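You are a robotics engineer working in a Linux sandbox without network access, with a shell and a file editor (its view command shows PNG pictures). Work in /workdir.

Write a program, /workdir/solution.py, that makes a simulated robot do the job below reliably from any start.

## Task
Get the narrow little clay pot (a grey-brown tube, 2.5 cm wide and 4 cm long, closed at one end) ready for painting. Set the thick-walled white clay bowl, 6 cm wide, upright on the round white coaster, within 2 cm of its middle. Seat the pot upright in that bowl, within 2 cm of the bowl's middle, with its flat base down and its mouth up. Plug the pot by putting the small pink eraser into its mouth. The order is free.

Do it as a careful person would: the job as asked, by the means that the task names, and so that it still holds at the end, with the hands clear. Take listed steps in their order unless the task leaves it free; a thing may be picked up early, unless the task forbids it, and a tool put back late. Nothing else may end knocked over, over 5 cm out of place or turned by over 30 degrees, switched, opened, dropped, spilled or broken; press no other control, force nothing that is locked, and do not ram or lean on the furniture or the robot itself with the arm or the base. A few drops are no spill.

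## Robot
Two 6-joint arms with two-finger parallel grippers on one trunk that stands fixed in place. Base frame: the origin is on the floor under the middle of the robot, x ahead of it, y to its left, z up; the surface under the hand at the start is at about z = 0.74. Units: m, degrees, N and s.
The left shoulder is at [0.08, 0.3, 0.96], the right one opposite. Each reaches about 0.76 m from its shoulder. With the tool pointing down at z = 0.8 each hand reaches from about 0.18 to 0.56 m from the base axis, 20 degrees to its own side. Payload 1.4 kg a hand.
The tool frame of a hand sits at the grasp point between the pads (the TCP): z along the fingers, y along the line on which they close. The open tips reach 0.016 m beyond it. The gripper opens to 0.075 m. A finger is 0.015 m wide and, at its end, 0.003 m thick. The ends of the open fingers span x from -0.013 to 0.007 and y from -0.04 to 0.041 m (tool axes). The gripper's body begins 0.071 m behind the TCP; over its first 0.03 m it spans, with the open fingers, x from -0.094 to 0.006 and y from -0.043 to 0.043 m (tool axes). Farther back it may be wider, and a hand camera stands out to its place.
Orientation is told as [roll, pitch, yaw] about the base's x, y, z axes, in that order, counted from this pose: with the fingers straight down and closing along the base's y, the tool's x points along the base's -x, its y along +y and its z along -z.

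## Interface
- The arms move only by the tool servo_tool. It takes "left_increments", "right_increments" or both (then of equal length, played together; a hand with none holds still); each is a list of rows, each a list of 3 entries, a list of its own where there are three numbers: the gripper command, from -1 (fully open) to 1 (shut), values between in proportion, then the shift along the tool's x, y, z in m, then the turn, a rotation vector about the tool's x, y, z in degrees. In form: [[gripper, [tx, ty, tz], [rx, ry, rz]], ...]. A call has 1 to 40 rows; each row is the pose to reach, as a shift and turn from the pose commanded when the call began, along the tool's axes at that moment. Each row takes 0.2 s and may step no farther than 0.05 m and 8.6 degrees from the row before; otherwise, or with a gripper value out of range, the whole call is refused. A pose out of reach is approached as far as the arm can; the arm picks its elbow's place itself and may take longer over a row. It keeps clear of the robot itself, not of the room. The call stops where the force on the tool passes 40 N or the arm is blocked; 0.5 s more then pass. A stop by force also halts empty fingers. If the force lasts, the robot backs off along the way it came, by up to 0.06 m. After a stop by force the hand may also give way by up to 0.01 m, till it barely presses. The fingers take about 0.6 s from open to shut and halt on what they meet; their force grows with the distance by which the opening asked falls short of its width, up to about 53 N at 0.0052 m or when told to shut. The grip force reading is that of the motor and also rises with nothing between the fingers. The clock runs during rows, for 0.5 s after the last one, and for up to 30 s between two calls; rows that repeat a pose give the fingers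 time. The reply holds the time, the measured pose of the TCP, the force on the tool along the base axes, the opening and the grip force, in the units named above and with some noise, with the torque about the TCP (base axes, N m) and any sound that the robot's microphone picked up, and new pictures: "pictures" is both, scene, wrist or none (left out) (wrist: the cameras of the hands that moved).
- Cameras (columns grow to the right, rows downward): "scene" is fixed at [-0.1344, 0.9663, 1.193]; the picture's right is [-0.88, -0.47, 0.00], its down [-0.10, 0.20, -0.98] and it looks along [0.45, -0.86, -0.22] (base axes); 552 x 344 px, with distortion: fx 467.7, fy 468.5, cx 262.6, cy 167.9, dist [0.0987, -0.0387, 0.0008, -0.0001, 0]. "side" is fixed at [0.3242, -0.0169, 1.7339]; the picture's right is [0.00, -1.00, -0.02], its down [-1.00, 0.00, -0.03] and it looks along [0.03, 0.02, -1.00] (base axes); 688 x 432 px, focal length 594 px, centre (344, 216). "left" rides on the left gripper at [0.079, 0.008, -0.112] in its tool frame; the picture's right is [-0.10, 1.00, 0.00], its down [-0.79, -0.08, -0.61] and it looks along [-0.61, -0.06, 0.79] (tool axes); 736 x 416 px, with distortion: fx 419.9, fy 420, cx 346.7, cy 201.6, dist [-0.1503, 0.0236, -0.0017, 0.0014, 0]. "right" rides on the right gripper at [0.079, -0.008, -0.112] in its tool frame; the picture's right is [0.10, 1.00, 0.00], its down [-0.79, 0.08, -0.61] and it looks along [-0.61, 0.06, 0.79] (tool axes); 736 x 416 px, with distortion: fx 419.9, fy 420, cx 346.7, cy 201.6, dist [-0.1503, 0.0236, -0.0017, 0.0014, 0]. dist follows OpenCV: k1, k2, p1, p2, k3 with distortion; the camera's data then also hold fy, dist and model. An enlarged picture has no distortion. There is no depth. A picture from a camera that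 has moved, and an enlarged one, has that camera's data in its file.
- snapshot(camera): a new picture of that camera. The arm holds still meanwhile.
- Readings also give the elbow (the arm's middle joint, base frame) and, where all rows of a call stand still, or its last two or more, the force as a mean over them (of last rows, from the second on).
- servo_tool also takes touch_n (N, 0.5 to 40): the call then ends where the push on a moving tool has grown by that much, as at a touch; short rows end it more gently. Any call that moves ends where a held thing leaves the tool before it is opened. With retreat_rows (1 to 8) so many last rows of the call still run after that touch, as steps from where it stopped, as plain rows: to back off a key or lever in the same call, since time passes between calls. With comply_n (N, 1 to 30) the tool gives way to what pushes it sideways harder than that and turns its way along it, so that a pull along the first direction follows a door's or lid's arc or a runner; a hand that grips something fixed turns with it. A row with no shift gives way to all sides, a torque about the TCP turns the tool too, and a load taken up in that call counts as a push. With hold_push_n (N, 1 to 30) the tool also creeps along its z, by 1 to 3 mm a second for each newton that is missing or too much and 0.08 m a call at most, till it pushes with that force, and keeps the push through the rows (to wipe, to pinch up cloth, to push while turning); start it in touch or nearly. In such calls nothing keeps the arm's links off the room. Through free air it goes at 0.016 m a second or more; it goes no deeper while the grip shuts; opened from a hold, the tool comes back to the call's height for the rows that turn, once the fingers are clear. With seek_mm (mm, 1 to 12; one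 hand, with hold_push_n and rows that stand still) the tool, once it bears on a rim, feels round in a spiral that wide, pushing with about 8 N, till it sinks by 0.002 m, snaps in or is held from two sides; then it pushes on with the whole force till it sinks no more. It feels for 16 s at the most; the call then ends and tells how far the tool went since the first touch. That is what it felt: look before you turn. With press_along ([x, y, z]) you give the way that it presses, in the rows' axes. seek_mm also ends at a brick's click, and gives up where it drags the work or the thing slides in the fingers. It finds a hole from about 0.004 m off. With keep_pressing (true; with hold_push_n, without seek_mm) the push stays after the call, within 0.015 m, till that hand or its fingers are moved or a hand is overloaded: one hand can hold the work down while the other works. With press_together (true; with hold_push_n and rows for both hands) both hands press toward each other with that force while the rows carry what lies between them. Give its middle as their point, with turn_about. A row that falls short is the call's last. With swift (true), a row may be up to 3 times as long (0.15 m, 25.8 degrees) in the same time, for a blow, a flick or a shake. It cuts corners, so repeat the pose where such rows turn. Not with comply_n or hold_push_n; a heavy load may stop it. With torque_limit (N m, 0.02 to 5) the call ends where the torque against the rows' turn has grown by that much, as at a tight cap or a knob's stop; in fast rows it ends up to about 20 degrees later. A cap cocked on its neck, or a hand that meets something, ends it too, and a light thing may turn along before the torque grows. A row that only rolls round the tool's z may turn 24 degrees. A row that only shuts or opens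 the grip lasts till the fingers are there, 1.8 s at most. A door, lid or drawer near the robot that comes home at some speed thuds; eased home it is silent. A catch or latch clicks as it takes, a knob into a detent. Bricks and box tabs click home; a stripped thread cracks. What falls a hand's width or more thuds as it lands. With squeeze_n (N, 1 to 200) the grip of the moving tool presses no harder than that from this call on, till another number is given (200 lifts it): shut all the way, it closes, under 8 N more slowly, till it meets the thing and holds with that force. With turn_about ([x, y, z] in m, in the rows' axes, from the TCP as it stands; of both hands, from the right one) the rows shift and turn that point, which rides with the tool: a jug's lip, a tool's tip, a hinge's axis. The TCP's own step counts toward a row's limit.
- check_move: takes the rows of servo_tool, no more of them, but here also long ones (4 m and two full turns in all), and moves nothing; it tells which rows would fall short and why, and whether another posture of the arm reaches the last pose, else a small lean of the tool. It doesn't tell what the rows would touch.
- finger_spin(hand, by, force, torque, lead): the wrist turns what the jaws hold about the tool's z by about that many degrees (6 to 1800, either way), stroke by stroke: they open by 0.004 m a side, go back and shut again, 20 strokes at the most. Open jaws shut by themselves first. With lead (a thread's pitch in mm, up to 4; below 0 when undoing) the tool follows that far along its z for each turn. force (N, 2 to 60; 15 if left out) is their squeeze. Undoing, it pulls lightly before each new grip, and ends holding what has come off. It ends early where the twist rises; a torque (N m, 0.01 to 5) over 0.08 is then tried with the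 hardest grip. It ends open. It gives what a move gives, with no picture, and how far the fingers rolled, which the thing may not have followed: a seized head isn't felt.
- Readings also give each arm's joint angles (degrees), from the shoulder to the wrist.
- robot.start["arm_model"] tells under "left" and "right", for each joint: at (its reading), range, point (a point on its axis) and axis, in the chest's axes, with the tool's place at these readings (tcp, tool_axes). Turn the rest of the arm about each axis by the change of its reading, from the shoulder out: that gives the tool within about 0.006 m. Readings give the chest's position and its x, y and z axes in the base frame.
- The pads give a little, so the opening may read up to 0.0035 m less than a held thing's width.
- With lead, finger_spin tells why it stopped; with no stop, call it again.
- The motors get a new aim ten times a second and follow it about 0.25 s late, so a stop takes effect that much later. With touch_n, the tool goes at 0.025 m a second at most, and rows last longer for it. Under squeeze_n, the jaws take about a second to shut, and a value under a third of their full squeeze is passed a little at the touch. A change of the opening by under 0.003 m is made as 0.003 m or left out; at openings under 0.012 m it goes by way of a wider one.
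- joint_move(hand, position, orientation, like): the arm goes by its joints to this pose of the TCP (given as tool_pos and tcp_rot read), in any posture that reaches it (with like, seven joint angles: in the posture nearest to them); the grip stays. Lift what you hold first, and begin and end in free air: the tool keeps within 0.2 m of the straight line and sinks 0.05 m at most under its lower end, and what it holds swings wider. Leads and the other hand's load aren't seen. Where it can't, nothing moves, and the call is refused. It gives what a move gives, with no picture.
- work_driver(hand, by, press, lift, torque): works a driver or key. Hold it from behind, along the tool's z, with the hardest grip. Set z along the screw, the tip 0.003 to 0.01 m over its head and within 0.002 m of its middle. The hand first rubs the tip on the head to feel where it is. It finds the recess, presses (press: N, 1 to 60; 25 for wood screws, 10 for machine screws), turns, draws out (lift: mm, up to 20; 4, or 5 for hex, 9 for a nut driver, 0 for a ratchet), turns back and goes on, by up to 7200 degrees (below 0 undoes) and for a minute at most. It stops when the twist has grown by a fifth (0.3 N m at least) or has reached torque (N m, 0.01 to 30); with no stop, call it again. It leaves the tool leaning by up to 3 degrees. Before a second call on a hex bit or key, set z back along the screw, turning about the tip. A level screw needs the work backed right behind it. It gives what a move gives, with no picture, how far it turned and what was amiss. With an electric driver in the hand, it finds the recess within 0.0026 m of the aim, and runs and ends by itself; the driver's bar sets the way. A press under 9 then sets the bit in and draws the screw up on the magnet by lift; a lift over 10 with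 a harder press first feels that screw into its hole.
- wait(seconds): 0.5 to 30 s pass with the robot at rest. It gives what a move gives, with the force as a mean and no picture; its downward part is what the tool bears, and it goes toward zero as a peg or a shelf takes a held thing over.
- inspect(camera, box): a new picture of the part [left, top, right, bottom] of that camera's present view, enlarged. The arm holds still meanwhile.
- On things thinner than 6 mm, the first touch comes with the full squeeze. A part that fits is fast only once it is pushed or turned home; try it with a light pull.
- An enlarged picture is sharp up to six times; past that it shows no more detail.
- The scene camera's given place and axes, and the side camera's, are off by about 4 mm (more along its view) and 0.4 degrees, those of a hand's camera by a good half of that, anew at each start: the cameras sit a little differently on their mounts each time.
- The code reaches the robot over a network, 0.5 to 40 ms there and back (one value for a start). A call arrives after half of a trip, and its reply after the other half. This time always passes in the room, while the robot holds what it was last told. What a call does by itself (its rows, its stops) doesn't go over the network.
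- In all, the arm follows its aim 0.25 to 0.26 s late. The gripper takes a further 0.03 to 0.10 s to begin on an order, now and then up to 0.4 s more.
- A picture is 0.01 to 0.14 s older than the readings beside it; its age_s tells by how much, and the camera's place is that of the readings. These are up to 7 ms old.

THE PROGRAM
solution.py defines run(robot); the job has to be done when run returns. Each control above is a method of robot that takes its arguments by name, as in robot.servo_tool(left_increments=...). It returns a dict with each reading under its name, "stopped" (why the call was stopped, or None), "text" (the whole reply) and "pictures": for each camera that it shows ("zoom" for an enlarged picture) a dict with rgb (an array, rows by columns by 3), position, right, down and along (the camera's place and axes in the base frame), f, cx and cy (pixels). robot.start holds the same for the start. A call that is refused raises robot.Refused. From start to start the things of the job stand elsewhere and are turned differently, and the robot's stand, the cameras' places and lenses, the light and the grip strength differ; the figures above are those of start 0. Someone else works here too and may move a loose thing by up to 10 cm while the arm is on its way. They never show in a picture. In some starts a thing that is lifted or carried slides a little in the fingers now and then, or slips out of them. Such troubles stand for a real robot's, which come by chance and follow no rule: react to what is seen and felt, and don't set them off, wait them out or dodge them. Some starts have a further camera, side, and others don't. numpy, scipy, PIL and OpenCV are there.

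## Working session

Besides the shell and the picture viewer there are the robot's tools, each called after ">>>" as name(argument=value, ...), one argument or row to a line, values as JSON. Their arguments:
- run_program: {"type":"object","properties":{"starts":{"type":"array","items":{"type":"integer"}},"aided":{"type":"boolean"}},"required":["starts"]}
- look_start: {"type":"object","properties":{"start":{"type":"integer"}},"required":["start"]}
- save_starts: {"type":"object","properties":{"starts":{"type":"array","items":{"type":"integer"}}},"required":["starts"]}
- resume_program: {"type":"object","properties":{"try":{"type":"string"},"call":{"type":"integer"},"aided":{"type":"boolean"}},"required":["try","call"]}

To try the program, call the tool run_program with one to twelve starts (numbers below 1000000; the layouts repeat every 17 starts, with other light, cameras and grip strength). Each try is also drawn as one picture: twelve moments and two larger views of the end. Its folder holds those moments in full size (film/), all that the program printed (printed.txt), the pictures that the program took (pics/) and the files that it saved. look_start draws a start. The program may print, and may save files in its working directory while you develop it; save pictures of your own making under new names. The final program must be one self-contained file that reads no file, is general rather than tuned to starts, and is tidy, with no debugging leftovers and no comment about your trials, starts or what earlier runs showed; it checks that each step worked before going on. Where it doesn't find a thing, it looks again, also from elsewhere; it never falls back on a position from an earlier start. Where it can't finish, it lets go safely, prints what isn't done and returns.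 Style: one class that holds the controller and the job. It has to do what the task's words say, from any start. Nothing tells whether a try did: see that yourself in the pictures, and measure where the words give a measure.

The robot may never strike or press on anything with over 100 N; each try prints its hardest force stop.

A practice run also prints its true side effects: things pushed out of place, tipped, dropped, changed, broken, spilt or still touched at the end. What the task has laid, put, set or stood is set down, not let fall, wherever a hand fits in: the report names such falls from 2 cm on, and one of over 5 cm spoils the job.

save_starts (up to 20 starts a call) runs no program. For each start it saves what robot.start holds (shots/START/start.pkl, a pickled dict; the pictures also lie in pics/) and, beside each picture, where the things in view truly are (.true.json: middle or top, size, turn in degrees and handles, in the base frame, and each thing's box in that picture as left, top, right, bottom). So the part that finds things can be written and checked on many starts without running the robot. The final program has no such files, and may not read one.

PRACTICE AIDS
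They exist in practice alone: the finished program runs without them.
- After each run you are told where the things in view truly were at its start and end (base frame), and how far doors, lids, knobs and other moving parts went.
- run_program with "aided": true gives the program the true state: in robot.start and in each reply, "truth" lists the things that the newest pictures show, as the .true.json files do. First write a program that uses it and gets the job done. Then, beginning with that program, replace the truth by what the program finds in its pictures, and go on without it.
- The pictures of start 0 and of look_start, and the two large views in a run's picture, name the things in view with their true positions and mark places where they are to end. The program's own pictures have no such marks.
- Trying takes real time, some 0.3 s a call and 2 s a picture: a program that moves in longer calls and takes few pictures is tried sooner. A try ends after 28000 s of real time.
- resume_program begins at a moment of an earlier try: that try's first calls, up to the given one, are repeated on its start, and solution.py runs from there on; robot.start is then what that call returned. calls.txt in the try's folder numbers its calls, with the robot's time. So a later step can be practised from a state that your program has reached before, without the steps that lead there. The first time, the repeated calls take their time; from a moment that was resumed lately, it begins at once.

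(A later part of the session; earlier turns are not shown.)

View /workdir/runs/023_start18/film.png

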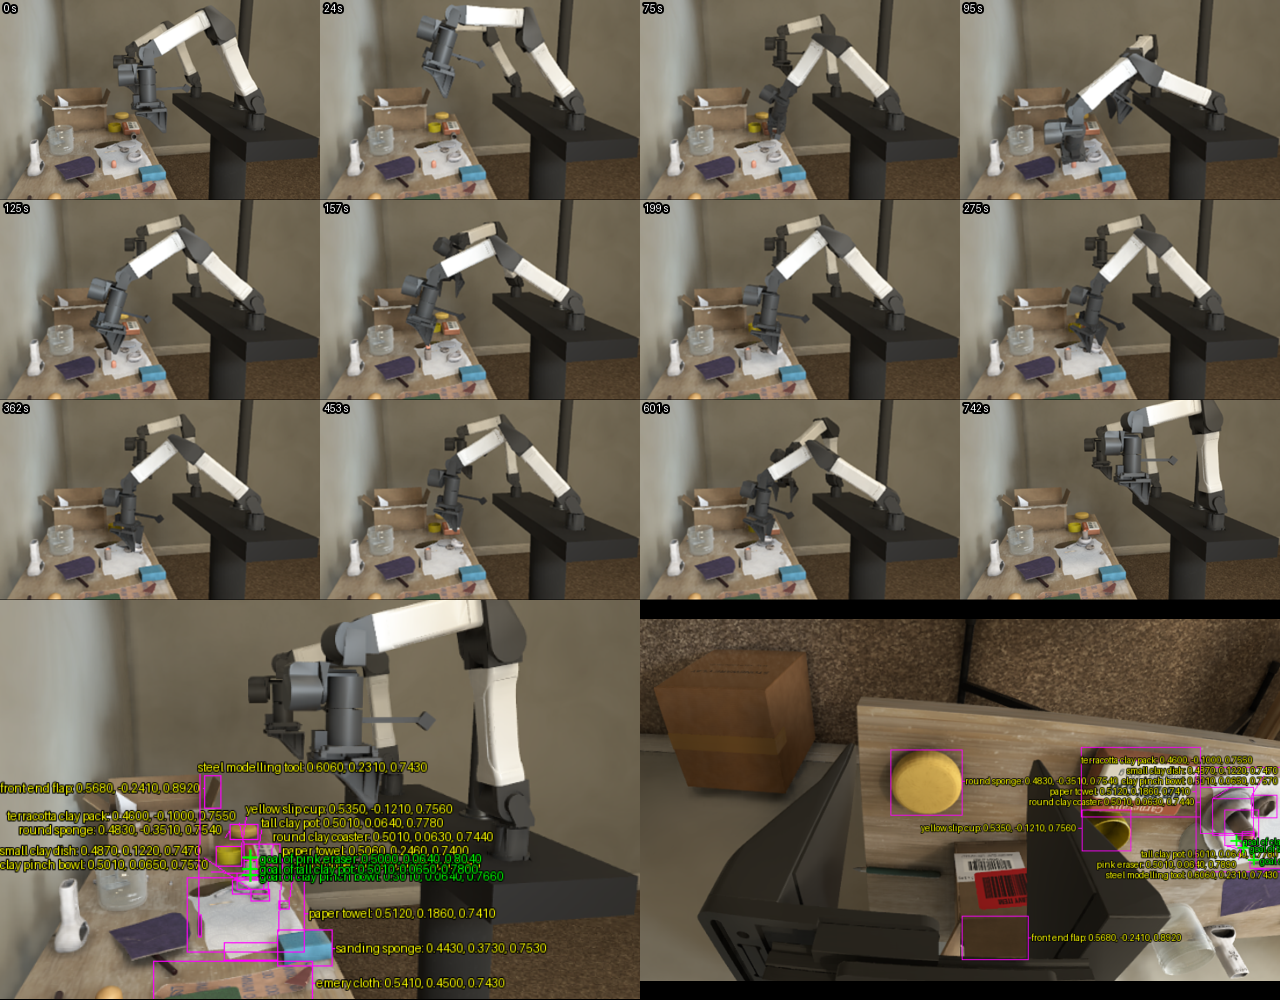

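```bash
cd /workdir && cat src/d_head.py src/f_move.py
```

```text
# ---------------------------------------------------------------- grips

def gaping(name):
    """The opening with which the fingers go round a thing."""
    return min(2 * radius_of(name) + 0.015, FULL_OPENING)


def nominal_grips(name):
    """Poses of a thing in the tool's axes, in arrays by grasp and by lean of the fingers."""
    heights, depths = np.array(GRASPS[name]).T[:, :, None, None]
    axis = np.stack([-np.sin(LEANS), 0 * LEANS, -np.cos(LEANS)], -1) + 0 * heights
    return Record(p=[PAD_MIDDLE, 0, 0] + depths * UP - heights * axis, axis=axis)


def tool_poses(grip, pose):
    """For each spin about the thing's axis, the tool's pose that has the thing at a pose."""
    across = unit([0, 1, 0] - grip.axis * grip.axis[..., 1:2])
    back = np.stack([np.cross(across, grip.axis), across, grip.axis], -2)
    R = frame(pose.axis) @ turn(UP, SPINS) @ back[..., None, :, :]
    return pose.p - apply(R, grip.p[..., None, :]), R


def in_tool(pose, p, R):
    return make_pose((pose.p - p) @ R, pose.axis @ R)


def in_base(grip, p, R):
    return make_pose(p + R @ grip.p, R @ grip.axis)


def is_upright(pose, degrees=25):
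    return degrees_between(pose.axis, UP) < degrees


def is_standing(pose):
    return abs(pose.p[2] - TABLE) < 0.004 and is_upright(pose, 8)


def apart(a, b):
    return np.linalg.norm((a - b)[:2])


def require(condition, trouble):
    if not condition:
        raise RuntimeError(trouble)


class PotJob:
    """The controller of both arms, and the job. A step that goes wrong raises RuntimeError."""

    def __init__(self, robot):
        self.robot = robot
        self.reading = robot.start
        self.arms = {hand: make_arm(robot.start, hand) for hand in HANDS}
        self.views, self.errors = [], {}
        self.seat_fits = {hand: [] for hand in HANDS}
        self.seats = {hand: np.zeros(3) for hand in HANDS}  # fingers, from where the camera expects them
        self.grips = {hand: -1.0 for hand in HANDS}
        self.clutter = np.full(cell_centres().shape[:2], TALL)  # relief without the job's things
        self.spots, self.shunned = [], []  # places on the table for setting things down, and failed ones
        self.things = {}  # name: pose, for the things that stand or lie somewhere
        self.last_seen = {}
        self.lost = set()  # things that were not where they had been
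        self.surveyed = False  # whether all has gone as expected since the last survey
        self.held = None
        self.pot = "pot"  # or "plugged pot"
        self.pressed = False  # whether the eraser was pushed into the pot
        self.level_offset = np.zeros(3)  # from the bowl's middle to where its floor is level
        self.allowed_tilt = 4.0  # of the pot in the bowl; it grows with each try

    @staticmethod
    def other(hand):
        return HANDS[hand == "left"]

    # ------------------------------------------------------------ moving

    def note(self, reply):
        if "left_tool_pos" in reply:
            self.reading = reply
        return reply

    def way(self, hand, start, end):
        """Joint angles along a straight line between poses as read, turning as the joints would."""
        arm, share = self.arms[hand], np.linspace(0, 1, 25)[:, None]
        first, last = inverse(arm, *start)[0], inverse(arm, *end)[0]
        R = forward(arm, first + share * (last - first))[1]
        return np.clip(inverse(arm, start[0] + share * (end[0] - start[0]), R, LEAST_BEND)[0], *arm.limits.T)

    def drive(self, paths, step, rests=1):
        """Take the arms along joint paths, at so many metres a row.

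        A joint sticks until its aim leads it by its play, so the aims lead by that much."""
        aims, senses, lengths = {}, {}, []
        for hand, q in paths.items():
            arm = self.arms[hand]
            senses[hand] = np.clip(np.gradient(q, axis=0) * len(q) / STILL, -1, 1)
            led = np.clip(q + arm.bias + senses[hand] * PLAY, *arm.limits.T)
            aims[hand] = np.vstack([arm.aim, led])
            p, R = forward(arm, aims[hand])[:2]
            lengths += [np.linalg.norm(np.diff(p, axis=0), axis=1) / step,
                        np.linalg.norm(np.diff(R, axis=0), axis=(1, 2)) / np.radians(8)]
        along = np.r_[0, np.cumsum(np.max(lengths, axis=0) + 1e-6)]
        marks = np.linspace(0, along[-1], int(along[-1]) + 2)[1:]
        for part in np.array_split(marks, len(marks) // 34 + 1):
            rows = {hand + "_increments": self.rows(hand, interp1d(along, aims[hand], axis=0)(
                np.r_[part, [part[-1]] * rests])) for hand in paths}
            reply = self.note(self.robot.servo_tool(**rows, pictures="none"))
            trouble = reply["stopped"] or "out of reach" * ("out of reach" in reply["text"])
            for hand in paths if trouble else []:
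                self.arms[hand].aim, self.arms[hand].doubt = self.joints(hand), np.full(6, 5.0)
            self.check_hold()
            require(not trouble, f"a move fell short: {trouble}")
        for hand, q in paths.items():
            self.learn_friction(self.arms[hand], q[-1] - q[0], q[-1] - self.joints(hand), senses[hand][-1])

    @staticmethod
    def learn_friction(arm, asked, lack, senses):
        """Joints that stayed stuck get more lead for a while; the others tell where the aims truly are."""
        moved = np.abs(senses) == 1
        stuck = moved & (senses * lack > 0.6 * np.abs(asked))
        gain = (moved & ~stuck) * arm.doubt / (arm.doubt + 1)
        arm.aim = arm.aim - gain * (lack + arm.bias - SAG)
        arm.doubt = (1 - gain) * arm.doubt + 0.002
        boost = senses * np.minimum(0.4 * np.abs(lack) + STILL, 5 * STILL)
        arm.bias = np.where(stuck, arm.bias + boost, SAG + 0.7 * (arm.bias - SAG))

    def rows(self, hand, aims):
        """Rows of servo_tool for a series of joint aims, the last of which is kept in mind."""
        arm = self.arms[hand]
        (here, axes), (p, R) = forward(arm, arm.aim)[:2], forward(arm, aims)[:2]
        arm.aim = aims[-1]
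        return [[self.grips[hand], shift.tolist(), turning.tolist()] for shift, turning
                in zip((p - here) @ axes, np.degrees(rotation_vector(axes.T @ R)))]

    def glide(self, goals, step=0.03, rests=1):
        """Move the hands straight to true poses."""
        self.drive({hand: self.way(hand, read_tool(self.reading, hand), self.as_read(hand, *goal))
                    for hand, goal in goals.items()}, step, rests)

    def nudge(self, hand, p, R, step=0.01):
        """A short move to a true pose, by only those joints that help more than they jitter."""
        q, (here, axes) = self.joints(hand), self.tool(hand)
        wanted = CARE * np.r_[p - here, rotation_vector(R @ axes.T)]
        effects = CARE[:, None] * jacobian(self.arms[hand], q) * JOINT_CHOICES[:, None]
        moves = np.linalg.pinv(effects) @ wanted
        costs = ((apply(effects, moves) - wanted) ** 2).sum(1) + 0.7 * ((effects * JITTER) ** 2).sum((1, 2))
        self.drive({hand: np.linspace(q, q + moves[costs.argmin()], 2)}, step, rests=0)

    def settle(self, hand, p, R, tolerance=0.001, step=0.01):
        """Move to a true pose nearby, and correct until the readings are within a tolerance of it."""
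        if np.linalg.norm(p - self.tool(hand)[0]) > 0.012:
            self.glide({hand: (p, R)}, step, rests=0)
        for leeway in np.linspace(1, 2, 6):
            here, axes = self.tool(hand)
            if np.linalg.norm(CARE * np.r_[p - here, rotation_vector(R @ axes.T)]) < leeway * tolerance:
                break
            self.nudge(hand, p, R, step)

    def relax(self, hand):
        """Put the aims in the middle of the joints' play, where the arm holds still."""
        self.drive({hand: np.array([self.joints(hand)] * 2)}, 0.02, rests=0)

    def check_hold(self):
        if self.held is not None and self.opening(self.held.hand) < self.held.width - 0.006:
            name, self.held = self.held.name, None
            raise RuntimeError(f"the {name} slipped from the fingers")

    def set_fingers(self, hand, opening, **options):
        self.relax(hand)
        self.grips[hand] = float(np.clip(1 - 2 * opening / FULL_OPENING, -1, 1))
        rows = [[self.grips[hand], [0, 0, 0], [0, 0, 0]]] * 3
        self.note(self.robot.servo_tool(**{hand + "_increments": rows}, pictures="none", **options))

    def sink(self, hand, p, R, way_up, depth):
        """Go down a line, to at most a depth past a true pose, until something bears the hand.

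        Returns how far it stays short of that pose."""
        height, stalls = (self.tool(hand)[0] - p) @ way_up, 0
        while height > 0.001 - depth and stalls < (3 if height > 0.0015 else 1):
            self.nudge(hand, p + max(height - 0.003, -depth) * way_up, R, 0.006)
            before, height = height, (self.tool(hand)[0] - p) @ way_up
            stalls += before - height < 0.0008
        self.arms[hand].bias = SAG
        return height

    def raise_hand(self, hand, rise, step=0.01):
        p, R = self.tool(hand)
        self.glide({hand: (p + rise * UP, R)}, step)

    def arm_points(self, hand, p, R):
        """Points on a hand and along its forearm, at true poses of the tool."""
        arm = self.arms[hand]
        joints = forward(arm, inverse(arm, p, R)[0])[2]
        forearm = np.linspace(joints[..., 2, :], joints[..., 3, :], 20, axis=-2)
        return np.concatenate([p[..., None, :] + hand_points(self.opening(hand))[0] @ np.swapaxes(R, -1, -2),
                               forearm], -2)

    def obstacles(self, hand):
        """The relief, with the other arm as a tall block, and with wherever a lost thing may be."""
        points = self.arm_points(self.other(hand), *self.tool(self.other(hand)))
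        block = np.zeros(self.clutter.shape)
        np.maximum.at(block, cell_index(points), points[:, 2] - TABLE + 0.1)
        relief = np.maximum(self.relief(), widen(block, 0.016))
        for name in self.lost & set(self.things):
            relief = np.maximum(relief, widen(heights_of(name, self.things[name]), 0.1))
        return relief

    def travel(self, hand, p, R):
        """Bring a hand to a true pose: up, across and down, as low as clears all on the way."""
        clear = clearance(self.obstacles(hand))
        points, margins = hand_points(self.opening(hand))
        if self.holds(hand):
            load = hull_points(self.held.name, self.held.grip)
            points, margins = np.vstack([points, load]), np.r_[margins, np.zeros(len(load))]
        start, axes = self.tool(hand)
        best = None
        for height in np.arange(min(start[2], p[2]), max(start[2], p[2], 0.99) + 0.01, 0.01):
            first, last = (np.r_[place[:2], max(place[2], height)] for place in (start, p))
            q = self.way(hand, self.as_read(hand, first, axes), self.as_read(hand, last, R))
            places, turns = self.as_true(hand, *forward(self.arms[hand], q)[:2])
            gap = (clear(places[:, None] + points @ np.swapaxes(turns, 1, 2)) - margins).min()
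            if best is None or gap > best[0] + 0.002:
                best = gap, first, last
            if gap > WIDE_BERTH:
                break
        _, first, last = best
        for leg in [(first, axes)] * int(first[2] > start[2]) + [(last, R)] + [(p, R)] * int(last[2] > p[2]):
            self.glide({hand: leg}, 0.02 if self.holds(hand) else 0.03)

    def park(self, hand):
        goal = np.array([0.33, 0.34 if hand == "left" else -0.34, 0.98])
        if np.linalg.norm(self.tool(hand)[0] - goal) > 0.03:
            self.travel(hand, goal, DOWN)

    # ------------------------------------------------------------ planning

    def room(self, hand, p, R):
        """Degrees to the nearest joint limit at true poses."""
        room = inverse(self.arms[hand], p, R)[1]
        near = room > -8
        room[near] = inverse(self.arms[hand], *self.as_read(hand, p[near], R[near]))[1]
        return room

    def rate(self, hand, name, p, R, clear):
        """How well the hand can take or leave a thing at these poses: 1 with ease, under 0 not."""
        score = np.full(p.shape[:-1], -1.0)
        good = (R[..., 2, 2] < -0.3) & (np.abs(R[..., 2, 1]) < 0.3)
        score[good] = np.minimum(self.room(hand, p[good], R[good]),
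                                 self.room(hand, p[good] + HOVER * UP, R[good]) + 2) / 10
        good = score > 0.2
        score[~good] = -1
        points, margins = hand_points(gaping(name))
        tips = hand_points(2 * radius_of(name) + 0.004)[0]
        tips = tips[tips[:, 2] > 0.005]
        points, margins = np.vstack([points, tips]), np.r_[margins, np.zeros(len(tips))]
        gaps = (clear(p[good][:, None] + points @ np.swapaxes(R[good], 1, 2)) - margins).min(1)
        reach, R = score[good], R[good]
        forward_way = unit((p[good] - self.arms[hand].points[0]) * [1, 1, 0])
        awkward = np.linalg.norm(R[:, :, 1] - np.cross(UP, forward_way), axis=1)
        score[good] = (np.minimum(reach, gaps / 0.008).clip(-1, 1) + 0.06 * reach.clip(0, 2) + 4 * gaps
                       - 0.05 * awkward - 0.4 * np.abs(R[:, 2, 1]) - 0.3 * (1 + R[:, 2, 2])
                       - 0.3 * R[:, 2, 0].clip(0))
        return score

    def clearance_for(self, name, coming=0):
        """Clearance from all but a thing. The fingers may come close to the rim that it goes into."""
        relief = self.relief(name)
        if name == "eraser":
            relief = np.maximum(self.relief(name, "pot"), heights_of("pot", self.things["pot"]) - 0.006)
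        if name == "bowl":
            relief = self.relief(name, "coaster")
        return clearance(np.maximum(relief, coming))

    def stops(self, name, start):
        """Poses on the table in which a thing may be left for a while, each with a cost."""
        axes = [UP] + [turn(UP, a)[:, 0] for a in np.radians(np.arange(0, 360, 30))
                       if name in LONG and not is_upright(start)]
        taken = [(middle(other, pose), extent(other) + 0.1 * (other in self.lost))
                 for other, pose in self.things.items() if other != name] + [(p, 0.03) for p in self.shunned]
        stops = []
        for spot, cost in self.spots:
            gap = min(apart(spot, place[:2]) - size for place, size in taken) - extent(name)
            cost = (0.1 + 0.05 * cost + 8 * max(0.035 - gap, 0) * (name != "eraser")
                    + 0.2 * apart(spot, start.p[:2]) + 0.2 * apart(spot, self.things["coaster"].p[:2]))
            stops += [(resting(name, spot, axis), cost) for axis in axes if gap > 0.012]
        return stops

    def plan(self, name, goal, direct=True, coming=0):
        """The first carry of the best way to bring a thing to its goal, by way of the table if need be.

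        The relief that is coming will be in the way by the time of the last carry."""
        grips, start = nominal_grips(name), self.things[name]
        now, later = self.clearance_for(name), self.clearance_for(name, coming)

        def ratings(pose, clear):
            return np.array([self.rate(hand, name, *tool_poses(grips, pose), clear).max(-1) for hand in HANDS])

        def chain(first, rest):
            return np.minimum(first, rest) + 0.08 * rest.clip(0)

        taking, ending = ratings(start, now), ratings(goal, later)
        ending[:, 1:] = -1
        value = chain(ratings(start, later), ending) - 9 * (not direct or not is_upright(start, 45))
        options = [(value.max(), value, goal)]
        stops = self.stops(name, start)
        if value.max() < 0.77 and stops:
            stops, costs = zip(*stops)
            upright = np.array([is_upright(stop) for stop in stops])[:, None, None, None]
            again = np.array([ratings(stop, later) for stop in stops])
            askew = [np.roll(again, steps, -1) - 0.12 * abs(steps) for steps in range(-2, 3)]
            leaving = np.where(upright & (name in LONG), np.max(askew, axis=0), again)
            onward = np.where(upright, np.minimum(again, ending), -9)
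            for carries in range(1, 4):
                arriving = np.minimum(leaving, onward.max((1, 2, 3), keepdims=True))
                arriving -= np.reshape(costs, upright.shape)
                options += [(value.max() - 0.15 * carries, value, stop)
                            for value, stop in zip(chain(taking, arriving), stops)]
                onward = np.minimum(again, arriving.max(0))
        _, value, place = max(options, key=lambda option: option[0])
        require(value.max() > -0.75, f"no way was found to take the {name}")
        hand, *which = np.unravel_index((value + 0.02 * taking).argmax(), value.shape)
        grip = make_pose(grips.p[tuple(which)], grips.axis[tuple(which)])
        p, R = tool_poses(grip, start)
        return Record(name=name, hand=HANDS[hand], grip=grip, value=value.max(),
                      R=R[self.rate(HANDS[hand], name, p, R, now).argmax()],
                      stop=None if place is goal else place)

    def outlook(self, hand, target, beside=None):
        """A pose from which a hand's camera sees a place well, and across another line of sight."""
        shoulder = self.arms[hand].points[0]
        bearing = np.degrees(np.arctan2(*(target - shoulder)[1::-1]))
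        yaw, pitch, distance = (a.ravel() for a in np.meshgrid(
            np.arange(-70, 71, 10), np.arange(-10, 46, 5), np.arange(0.19, 0.45, 0.025)))
        R = tool_axes(bearing + yaw, pitch)
        eyes = target - distance[:, None] * (R @ SIGHT)
        p = eyes - R @ CAMERA
        good = self.room(hand, p, R) > 4
        p, R, eyes, distance = p[good], R[good], eyes[good], distance[good]
        points, margins = hand_points(self.opening(hand))
        gaps = (clearance(self.obstacles(hand))(p[:, None] + points @ np.swapaxes(R, 1, 2)) - margins).min(1)
        marks = target + box_corners((-0.008, -0.008, -0.004), (0.008, 0.008, 0.004))
        parts = [faces(corners) for corners in self.hand_corners(self.other(hand))]
        seen = (over_relief(eyes[:, None], marks, self.clutter)
                & ~blocked(parts, eyes[:, None], marks, 0.0)).mean(1)
        sight = unit(target - eyes)
        worker = KDTree(self.arm_points(self.other(hand), *self.tool(self.other(hand))))
        elbow_room = worker.query(self.arm_points(hand, p, R)[:, ::4], distance_upper_bound=0.2)[0].min(1)
        score = 2 * seen - 1.5 * distance - 9 * (gaps < WIDE_BERTH) - 9 * (elbow_room < ARMS_APART)
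        if beside is None:
            score -= sight[:, 2]
        else:
            across = np.abs(np.cross(unit(sight * [1, 1, 0]), unit(beside * [1, 1, 0]))[:, 2])
            score += np.minimum(across, 0.85) - 2 * np.abs(sight[:, 2] + 0.5)
        if not len(score) or score.max() < -4:
            return None
        return p[score.argmax()], R[score.argmax()]
```

```bash
cd /workdir && sed -n 82,265p runs/023_start18/log.txt | cut -c1-200 | grep -v "^    nudge" | head -190
```

```text
PLAN bowl left lean 10 z [0.18, -0.04, -0.98] -> seat v 1.21 t 170
  glide r to [ 330. -340.  240.] by [-151.7 -344.7   38. ] miss [0.3 0.4 0.5] 0.1 F [-3.7  0.7 -1.2] w 74.9  
  fingers l 73.2 -> 72.7 force 0.1 
  glide l to [479.1 244.9  68.1] by [-96.   24.6 -37.2] miss [ 0.4 -0.9  0.4] 0.1 F [ 5.1 -1.2 -1.4] w 72.7  
   look l [-0.2 -1.3 -0.2] 0.2 
    fit#24 bowl share 0.55 n 125 moved [ 0.5 -0.8 -0. ] turned 0.1 tilt 0.1 base [482.2 243.6  -0. ]
  glide l to [479.7 244.1  41.2] by [  0.4   1.4 -27.2] miss [-0.6 -0.1  0.8] 0.2 F [-1.   0.3  2.5] w 72.7  
  settle l by [  0.4   1.4 -27.2] miss [-0.6 -0.1  0.8] 0.2 calls 1
   look l [ 0.1 -0.1  0.4] 0.1 
    fit#25 bowl share 0.64 n 121 moved [-0.4  0.4 -0. ] turned 0.2 tilt 0.2 base [481.8 243.9  -0. ]
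  glide l to [479.2 244.5  23.2] by [  0.1   0.6 -19.2] miss [-0.2 -0.2  0.9] 0.3 F [ 0.4 -0.3  2.1] w 72.7  
  settle l by [  0.1   0.6 -19.2] miss [-0.2 -0.2  0.9] 0.3 calls 1
   look l [-0.   0.5  0.1] 0.1 
    fit#26 bowl share 0.65 n 119 moved [-0.3  0.3 -0. ] turned 0.2 tilt 0.2 base [481.4 244.2  -0. ]
  fingers l 0.0 -> 57.4 force 16.1 
  glide l to [478.8 244.7  44.5] by [ 0.  0. 20.] miss [-0.8 -0.  -1.7] 0.3 F [-1.1 -0.2 -2.8] w 57.4  
 PICKED
   look l [ 0.1  0.  -0.1] 0.0 {'bowl': ([0.481, 0.236, 0.769], 0)}
    fit#27 bowl share 0.66 n 111 moved [ 0.   0.4 -0.1] turned 0.8 tilt 0.7 base [480.7 244.6  18. ]
  dest coaster [497.7  93.9 746.3] score 1.14 z [0.15, 0.06, -0.99] free 8.6
  glide l to [478.1 244.7  52.7] by [ 0.  0. 10.] miss [-1.1  0.4 -1.8] 0.1 F [-2.5 -0.6 -2.7] w 57.4  
  glide l to [495.6  92.6  53.9] by [  18.6 -152.5    3.1] miss [-3.6 32.6 -1.2] 5.9 F [-3.6  1.1 -0.8] w 40.1 stopped in row 8 (left hand): the held thing left the tool; the commanded pose is now the
Trouble: the bowl slipped from the fingers
  fingers l 55.1 -> 55.1 force 0.1 
  glide l to [492.1 124.5  97.8] by [ 0.  0. 45.] miss [ 1.1 -0.6  0.2] 0.1 F [-0.5  0.6 -1.7] w 55.1  
   find bowl True | 0.53-0.12 n735 [474 170 756] t1 | 0.47-0.18 n765 [477 169 749] t0 | 0.34-0.21 n744 [689 345 749] t1
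   find coaster True | 0.60-0.03 n931 [497  93 743] t0 | 0.30-0.20 n751 [482 170 743] t0 | 0.29-0.20 n693 [477 161 743] t0
   find plugged pot True | 0.58-0.10 n777 [578 219 764] t0 | 0.39-0.23 n794 [474 386 753] t90 | 0.30-0.20 n278 [488 163 752] t90
   plug top 40.8
SURVEY {'bowl': array([474.2, 170. , 756.2]), 'coaster': array([497.9,  93.8, 743.3]), 'plugged pot': array([578.3, 219.6, 764.2])} seats {'left': array([-3.6, -0.1, -1.4]), 'right': array([-3.6,  1.6
PLAN bowl left lean 15 z [0.21, -0.17, -0.96] -> seat v 0.95 t 228
  glide r to [ 330. -340.  240.] by [-189.2  -66.2  -19.4] miss [-0.9  1.3  1.6] 0.6 F [5.4 1.  2.5] w 74.9  
  fingers l 73.2 -> 74.5 force 0.1 
  glide l to [471.6 172.2  74.1] by [ -46.6 -101.5 -185.9] miss [-0.5  0.7 -0.5] 0.3 F [ 3.3 -0.3  0.9] w 74.5  
   look l [-0.6  1.4 -0.9] 0.2 {'bowl': ([0.472, 0.162, 0.757], 19)}
    fit#28 bowl share 0.58 n 122 moved [0.2 0.3 0. ] turned 0.1 tilt 0.1 base [474.4 170.3   6.5]
  glide l to [471.8 172.5  47.4] by [  1.3  -1.8 -25.3] miss [-0.3  0.7  0. ] 0.2 F [-0.3 -0.3  1.2] w 74.5  
  settle l by [  1.3  -1.8 -25.3] miss [-0.3  0.7  0. ] 0.2 calls 1
   look l [0.1 0.4 0. ] 0.1 
    fit#29 bowl share 0.58 n 118 moved [ 0.1 -0.2  0.1] turned 0.2 tilt 0.2 base [474.5 170.1   6.6]
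  glide l to [471.9 172.3  29.5] by [  0.3  -1.2 -17.9] miss [-0.9  0.4  0.1] 0.1 F [-2.  -0.2  3.1] w 74.5  
  settle l by [  0.3  -1.2 -17.9] miss [-0.9  0.4  0.1] 0.1 calls 1
   look l [ 0.2  0.1 -0.2] 0.1 
    fit#30 bowl share 0.55 n 115 moved [ 0.6 -0.2  0.2] turned 0.2 tilt 0.2 base [475.1 169.9   6.7]
  fingers l 0.0 -> 58.3 force 16.7 
  glide l to [471.6 173.3  49.9] by [ 0.  0. 20.] miss [-0.5 -0.1 -1.5] 0.3 F [ 0.  -0.3 -1.7] w 58.3  
 PICKED
   look l [-0.1  0.1 -0.1] 0.0 {'bowl': ([0.473, 0.163, 0.776], 18)}
    fit#31 bowl share 0.57 n 110 moved [-0.3  0.9  0.2] turned 1.3 tilt 1.2 base [474.5 171.1  25.2]
  dest coaster [498.   93.8 746.3] score 1.16 z [0.12, -0.2, -0.97] free 6.8
  glide l to [471.  173.4  58.3] by [ 0.  0. 10.] miss [-1.2  0.3 -2.1] 0.1 F [ 0.7 -0.8 -2. ] w 58.3  
  glide l to [495.6  96.7  58.3] by [ 25.9 -76.9   2.1] miss [-4.  18.6  0.6] 4.7 F [ 5.9 -2.6 -0.1] w 34.7 stopped in row 5 (left hand): the held thing left the tool; the commanded pose is now the me
Trouble: the bowl slipped from the fingers
  fingers l 49.7 -> 49.7 force 0.1 
  glide l to [491.1 115.1 103.7] by [ 0.  0. 45.] miss [ 0.2 -0.5 -0.1] 0.1 F [-1.2  1.4 -1.8] w 49.7  
   find bowl True | 0.51-0.10 n734 [469 166 756] t1 | 0.47-0.17 n767 [471 164 750] t1 | 0.31-0.18 n709 [457 379 756] t0
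   find coaster True | 0.58-0.03 n931 [498  84 743] t0 | 0.33-0.20 n787 [476 166 744] t1 | 0.31-0.24 n894 [659 309 743] t0
   find plugged pot True | 0.60-0.10 n776 [578 219 764] t1 | 0.37-0.21 n792 [474 386 753] t90 | 0.35-0.19 n352 [483 173 752] t90
   plug top 40.4
SURVEY {'bowl': array([469.1, 166.1, 756. ]), 'coaster': array([498.7,  84.7, 743.4]), 'plugged pot': array([578.3, 219.6, 764.5])} seats {'left': array([-3.5,  0. , -1.3]), 'right': array([-3.6,  1.6
PLAN bowl left lean 5 z [0.09, -0.05, -1.0] -> seat v 1.16 t 312
  glide r to [ 330. -340.  240.] by [-189.2  -65.   -17.5] miss [0.2 1.3 1.1] 0.7 F [ 4.3 -0.7  2.2] w 75.1  
  fingers l 73.2 -> 75.1 force 0.1 
  glide l to [467.4 167.   74.5] by [ -53.  -108.1 -186.6] miss [-0.6  1.2 -0.4] 0.3 F [0.  0.  2.4] w 75.1  
   look l [0.5 0.8 0.4] 0.1 {'bowl': ([0.466, 0.157, 0.757], 19), 'coaster': ([0.496, 0.076, 0.744], 0)}
    fit#32 bowl share 0.54 n 126 moved [-0.6  0.1 -0.1] turned 0.1 tilt 0.1 base [468.5 166.2   6.4]
  glide l to [466.9 167.   47.8] by [ -0.4  -1.9 -26.6] miss [-0.3  1.5  0.4] 0.4 F [-1.7  0.1  1.1] w 75.1  
  settle l by [ -0.4  -1.9 -26.6] miss [-0.3  1.5  0.4] 0.4 calls 1
   look l [ 0.2  0.2 -0.1] 0.1 
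    fit#33 bowl share 0.61 n 123 moved [-0.6 -0.3 -0.1] turned 0.0 tilt 0.0 base [467.8 165.9   6.4]
  glide l to [466.2 166.8  29.8] by [ -0.6  -2.  -18.4] miss [-0.8  1.3 -0.3] 0.4 F [0.8 0.  1. ] w 75.1  
  settle l by [ -0.6  -2.  -18.4] miss [ 0.5  0.  -0.2] 0.7 calls 2
   look l [ 0.1  0.2 -0. ] 0.1 
    fit#34 bowl share 0.65 n 121 moved [ 0.3 -0.2  0. ] turned 0.1 tilt 0.1 base [468.1 165.7   6.5]
  fingers l 0.0 -> 58.7 force 16.5 
  glide l to [466.6 167.6  49.9] by [ 0.  0. 20.] miss [-1.3  0.4 -1.1] 0.2 F [-0.4 -0.1 -1.9] w 58.7  
 PICKED
   look l [ 0.1 -0.2 -0. ] 0.0 {'bowl': ([0.465, 0.159, 0.775], 18)}
    fit#35 bowl share 0.62 n 120 moved [-0.1  0.2 -0.4] turned 0.3 tilt 0.2 base [467.1 167.   25. ]
  dest coaster [498.7  84.7 746.4] score 1.09 z [0.05, 0.06, -1.0] free 7.7
  glide l to [465.4 167.9  58.8] by [ 0.  0. 10.] miss [-1.3  0.6 -2.2] 0.1 F [ 0.2  1.  -2.9] w 58.7  
  glide l to [497.6  83.1  58.8] by [ 33.5 -85.3   2.2] miss [-14.1  44.    1.3] 39.1 F [-2.2  1.1 -0.3] w 32.9 stopped in row 8 (left hand): the held thing left the tool; the commanded pose is now th
Trouble: the bowl slipped from the fingers
  fingers l 47.9 -> 47.9 force 0.1 
  glide l to [485.8 126.2 105.9] by [ 0.  0. 45.] miss [ 1.1 -0.1 -0.1] 0.2 F [ 3.1 -1.3 -1.8] w 47.9  
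   find bowl True | 0.53-0.15 n759 [464 131 756] t1 | 0.48-0.20 n757 [466 130 750] t1 | 0.35-0.21 n745 [699 343 750] t0
   find coaster True | 0.59-0.10 n891 [501  73 743] t0 | 0.30-0.20 n798 [471 131 743] t1 | 0.30-0.25 n894 [659 309 743] t0
   find plugged pot True | 0.60-0.10 n774 [578 219 764] t1 | 0.47-0.27 n727 [795 273 751] t90 | 0.38-0.20 n382 [484 127 752] t90
   plug top 40.5
SURVEY {'bowl': array([464.2, 131.9, 756.2]), 'coaster': array([501.5,  73.2, 743.3]), 'plugged pot': array([578.2, 219.5, 764.7])} seats {'left': array([-3.5,  0.1, -1.4]), 'right': array([-3.7,  1.6
PLAN bowl left lean 10 z [0.17, -0.06, -0.98] -> seat v 1.20 t 397
  glide r to [ 330. -340.  240.] by [-191.5  -65.9  -18.4] miss [0.7 1.4 0.4] 0.4 F [ 3.7 -0.1  1.1] w 75.1  
  fingers l 73.2 -> 75.1 force 0.0 
  glide l to [461.7 132.7  74.5] by [ -58.  -142.5 -187. ] miss [-0.8  1.4 -0.2] 0.3 F [-0.2  1.2  1.4] w 75.1  
   look l [0.1 0.4 0.2] 0.1 {'bowl': ([0.461, 0.124, 0.757], 22), 'coaster': ([0.499, 0.064, 0.744], 0)}
    fit#36 bowl share 0.60 n 124 moved [-0.5  0.  -0.1] turned 0.0 tilt 0.0 base [463.7 131.9   6.4]
  glide l to [461.3 132.8  47.6] by [  0.4  -1.8 -26.9] miss [0.2 1.5 1.2] 0.3 F [-4.4  1.3  3.3] w 75.1  
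  settle l by [  0.4  -1.8 -26.9] miss [0.2 1.5 1.2] 0.3 calls 1
   look l [-0.8  0.  -1.1] 0.2 
    fit#37 bowl share 0.63 n 121 moved [-0.1  0.  -0. ] turned 0.1 tilt 0.1 base [463.6 131.9   6.5]
  glide l to [461.2 132.8  29.7] by [  0.5  -1.4 -18. ] miss [-0.6 -0.5 -0.1] 0.2 F [ 5.7 -1.9 -0.3] w 75.1  
  settle l by [  0.5  -1.4 -18. ] miss [-0.6 -0.5 -0.1] 0.2 calls 1
   look l [-0.8  0.2 -1. ] 0.2 
    fit#38 bowl share 0.61 n 118 moved [ 0.1 -0.4  0. ] turned 0.1 tilt 0.1 base [463.7 131.6   6.5]
  fingers l 0.0 -> 57.2 force 16.7 
  glide l to [459.7 132.7  49.4] by [ 0.  0. 20.] miss [ 1.2 -0.5  1.1] 0.3 F [-0.4  1.   0. ] w 36.4 stopped in row 4 (left hand): the held thing left the tool; the commanded pose is now the measured
Trouble: the bowl slipped from the fingers
  fingers l 51.4 -> 51.1 force 0.0 
  glide l to [459.1 132.7  95.9] by [ 0.  0. 45.] miss [-0.2  0.5 -0.5] 0.4 F [ 1.4 -0.6 -2.7] w 51.1  
   find bowl True | 0.53-0.10 n747 [461 128 756] t1 | 0.49-0.18 n764 [463 126 750] t0 | 0.34-0.21 n745 [700 342 750] t1
   find coaster True | 0.57-0.10 n876 [501  73 743] t1 | 0.34-0.20 n768 [468 128 744] t0 | 0.24-0.20 n576 [459 116 743] t1
   find plugged pot True | 0.59-0.10 n774 [578 219 764] t1 | 0.36-0.17 n367 [479 131 753] t90 | 0.37-0.21 n825 [473 386 753] t90
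   plug top 40.5
SURVEY {'bowl': array([461.2, 128.2, 756.2]), 'coaster': array([501.6,  73. , 743.3]), 'plugged pot': array([578.3, 219.5, 764.8])} seats {'left': array([-3.5,  0.1, -1.3]), 'right': array([-3.7,  1.6
PLAN bowl left lean 15 z [0.25, -0.09, -0.96] -> seat v 1.22 t 475
  glide r to [ 330. -340.  240.] by [-190.4  -64.2  -18.2] miss [1.1 1.3 0. ] 0.5 F [6.4 0.3 2.2] w 75.1  
  fingers l 73.2 -> 74.5 force 0.1 
  glide l to [458.  129.3  74.2] by [ -60.1 -147.6 -186.9] miss [-0.3  0.9 -0.5] 0.3 F [ 1.2 -0.1  0.8] w 74.5  
   look l [-0.1  0.1 -0.1] 0.0 {'bowl': ([0.458, 0.12, 0.757], 20)}
    fit#39 bowl share 0.60 n 122 moved [-0.7 -0.2 -0.1] turned 0.1 tilt 0.1 base [460.6 128.1   6.4]
  glide l to [457.5 129.2  47.4] by [ -0.1  -1.1 -26.2] miss [ 0.   0.8 -0.1] 0.1 F [ 1.2 -0.6  2.7] w 74.5  
  settle l by [ -0.1  -1.1 -26.2] miss [ 0.   0.8 -0.1] 0.1 calls 1
   look l [0.  0.2 0.1] 0.0 
    fit#40 bowl share 0.62 n 119 moved [ 0.  -0.1  0. ] turned 0.1 tilt 0.1 base [460.6 127.9   6.5]
  glide l to [457.5 129.1  29.4] by [ -0.   -1.1 -17.9] miss [ 0.7  0.7 -0.3] 0.1 F [-2.5  1.4  2.4] w 74.5  
  settle l by [ -0.   -1.1 -17.9] miss [ 0.7  0.7 -0.3] 0.1 calls 1
   look l [-0.6 -0.1 -0.4] 0.2 
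    fit#41 bowl share 0.60 n 115 moved [ 0.3 -0.   0. ] turned 0.2 tilt 0.2 base [460.9 127.9   6.5]
  fingers l 0.0 -> 57.4 force 16.4 
  glide l to [457.3 129.5  49.7] by [ 0.  0. 20.] miss [-0.9  0.5 -1.6] 0.2 F [-0.7  1.1 -2.4] w 56.3  
 PICKED
   look l [ 0.  -0.  -0.1] 0.0 {'bowl': ([0.458, 0.12, 0.774], 22), 'eraser': ([0.577, 0.21, 0.772], 1)}
    fit#42 bowl share 0.60 n 102 moved [-0.2  0.1 -1.1] turned 0.5 tilt 0.6 base [460.  128.8  23.7]
  dest coaster [501.6  73.1 746.3] score 1.17 z [0.21, -0.13, -0.97] free 7.9
  glide l to [456.4 130.   57.9] by [ 0.  0. 10.] miss [-1.   0.6 -1.5] 0.1 F [-0.1 -0.4 -2.8] w 56.3  
  glide l to [498.6  74.9  57.9] by [ 43.2 -55.7   1.5] miss [-0.4  1.  -0.8] 0.4 F [-8.1  4.2  0.1] w 56.3  
  glide l to [498.6  74.9  53.5] by [ 0.4 -1.  -3.6] miss [-0.   1.3 -0.9] 0.3 F [0.5 0.9 1.4] w 56.3  
  outlook (array([322.6, -78.2, 908.4]), array([ 0.4,  0.4, -0.8]))
  glide r to [322.6 -78.2 168.4] by [ -7.8 260.6 -71.3] miss [ 0.5 -0.1 -6.1] 0.9 F [2.2 0.9 1.9] w 75.1  
   look l [-0.  -0.3 -0.1] 0.1 r [ 0.2 -0.9  0.5] 0.2 {'bowl': ([0.499, 0.065, 0.779], 21)}
    fit#43 bowl share 0.55 n 171 moved [ 0.9 -0.6 -0.4] turned 0.8 tilt 0.9 base [502.5  73.5  27.8]
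    fit#45 coaster share 0.65 n 197 moved [ 0.1 -0.5  0. ] turned 0.1 tilt 0.1 base [501.8  72.5   0. ]
  glide l to [497.6  74.9  36.2] by [ -0.7  -0.9 -16.3] miss [0.6 0.6 1.6] 0.2 F [-0.4  0.   1.9] w 56.3  
  settle l by [ -0.7  -0.9 -16.3] miss [0.6 0.6 1.6] 0.2 calls 1
   look l [ 0.1 -0.2  0. ] 0.0 r [0. 0. 0.] 0.0 {'bowl': ([0.499, 0.065, 0.764], 19)}
    fit#47 bowl share 0.57 n 171 moved [ 0.2 -0.2 -0.5] turned 0.5 tilt 1.6 base [502.8  72.7  12.7]
    fit#49 coaster share 0.63 n 174 moved [ 0.5 -0.4 -0.1] turned 0.1 tilt 0.1 base [502.3  72.2  -0.1]
  sink 5.8 [0.7 0.4 6. ] [0.6 0.7 5.9] [0.7 0.1 5.8]
Trouble: something was in the way of the bowl
  glide l to [498.4  74.8  67.3] by [ 0.  0. 30.] miss [ 0.   1.  -2.4] 0.2 F [-0.4  0.5 -2.5] w 56.2  
  glide r to [ 330. -340.  240.] by [   7.3 -260.6   77.7] miss [ 1.5 -0.3 -3.3] 0.5 F [-3.3  0.3 -0.9] w 75.1  
   look l [-0.1 -0.2 -0.2] 0.0 {'bowl': ([0.498, 0.064, 0.79], 18)}
    fit#51 bowl share 0.57 n 104 moved [ 0.3  0.  -1. ] turned 0.2 tilt 1.6 base [503.4  72.9  38.9]
  dest coaster [502.3  72.2 746.4] score 1.17 z [0.19, -0.13, -0.97] free 9.6
  glide l to [498.2  74.8  55.7] by [-0.3 -0.6 -9.3] miss [-0.4  0.5  0. ] 0.2 F [-3.9  1.5  0.3] w 56.2  
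  outlook (array([ 396.3, -112. ,  896.5]), array([ 0.3,  0.5, -0.8]))
  glide r to [ 396.3 -112.   156.5] by [ 64.6 228.3 -80.3] miss [ 1.6 -1.6 -4.5] 0.6 F [1.1 0.  1.2] w 75.1  
   look l [-0.1 -0.5  0. ] 0.1 r [ 0.1 -0.4  0.7] 0.1 {'bowl': ([0.497, 0.063, 0.782], 17)}
    fit#52 bowl share 0.52 n 164 moved [ 0.4 -0.7  0.5] turned 0.7 tilt 0.8 base [502.4  71.8  29.9]
    fit#54 coaster share 0.67 n 202 moved [-0.7  0.4  0.2] turned 0.2 tilt 0.2 base [501.6  72.5   0.2]
  glide l to [497.   75.8  37.4] by [ -0.8   0.8 -18.2] miss [-0.9  0.5 -0.4] 0.1 F [-0.8 -0.1  2. ] w 56.2  
  settle l by [ -0.8   0.8 -18.2] miss [-0.9  0.5 -0.4] 0.1 calls 1
   look l [-0.1 -0.2  0.1] 0.0 r [-0.1  0.   0.1] 0.0 {'bowl': ([0.495, 0.064, 0.763], 17)}
    fit#56 bowl share 0.57 n 166 moved [-0.8  0.   0.1] turned 0.7 tilt 1.6 base [500.   72.9  11.5]
    fit#58 coaster share 0.63 n 171 moved [ 0.1 -0.1 -0.1] turned 0.1 tilt 0.1 base [501.7  72.4  -0.1]
  sink 4.5 [-1.1 -0.1  4.8] [-1.  -0.3  4.7] [ 0.4 -0.5  4.5]
Trouble: something was in the way of the bowl
  glide l to [498.1  75.2  66.6] by [ 0.  0. 30.] miss [-0.9  0.3 -2.7] 0.3 F [-0.4 -0.5 -2.4] w 56.2  
  glide r to [ 330. -340.  240.] by [ -67.  -226.3   87.9] miss [ 1.6  1.3 -4.4] 0.4 F [-3.2  0.4 -1.8] w 75.1  
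   look l [-0.1 -0.1 -0. ] 0.0 {'bowl': ([0.497, 0.064, 0.789], 16), 'coaster': ([0.5, 0.064, 0.744], 0)}
    fit#60 bowl share 0.58 n 106 moved [ 0.6 -0.2 -1.2] turned 0.5 tilt 1.6 base [501.9  71.9  37.4]
  dest coaster [501.7  72.4 746.4] score 1.15 z [0.17, -0.13, -0.98] free 9.9
  glide l to [497.8  76.   56.4] by [ 0.5  0.7 -7.9] miss [-0.2 -1.2  1.4] 0.4 F [-4.8  1.3  1.5] w 56.2  
  outlook (array([ 395.9, -111.8,  896.5]), array([ 0.3,  0.5, -0.8]))
  glide r to [ 395.9 -111.8  156.5] by [ 64.1 226.9 -79.3] miss [ 1.7 -0.9 -2.7] 0.7 F [-0.1 -0.1  1.7] w 75.1  
   look l [-0.  -0.2  0. ] 0.1 r [-0.1 -0.  -0.1] 0.0 {'bowl': ([0.497, 0.063, 0.784], 15)}
    fit#61 bowl share 0.55 n 168 moved [-0.2 -0.   0.6] turned 0.3 tilt 0.6 base [501.5  71.2  31.3]
    fit#63 coaster share 0.68 n 203 moved [ 0.6 -0.4  0.1] turned 0.1 tilt 0.1 base [502.3  72.1   0.1]
  glide l to [498.4  75.7  38. ] by [  0.8   0.9 -19.7] miss [-0.8  0.2 -0.6] 0.0 F [-4.9  1.2  1.8] w 56.2  
  settle l by [  0.8   0.9 -19.7] miss [-0.8  0.2 -0.6] 0.0 calls 1
   look l [-0.1 -0.   0.1] 0.0 r [-0.2  0.   0. ] 0.1 {'bowl': ([0.497, 0.064, 0.764], 15)}
    fit#65 bowl share 0.59 n 166 moved [-0.6  0.2  0.3] turned 0.6 tilt 1.2 base [500.9  72.4  11.5]
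    fit#67 coaster share 0.63 n 170 moved [ 0.  -0.1 -0. ] turned 0.1 tilt 0.1 base [502.3  72.   -0. ]
  sink 3.8 [-0.8 -0.1  4.2] [-0.3  0.   4.1] [-0.6 -0.9  4. ] [-0.2 -0.4  3.8]
```

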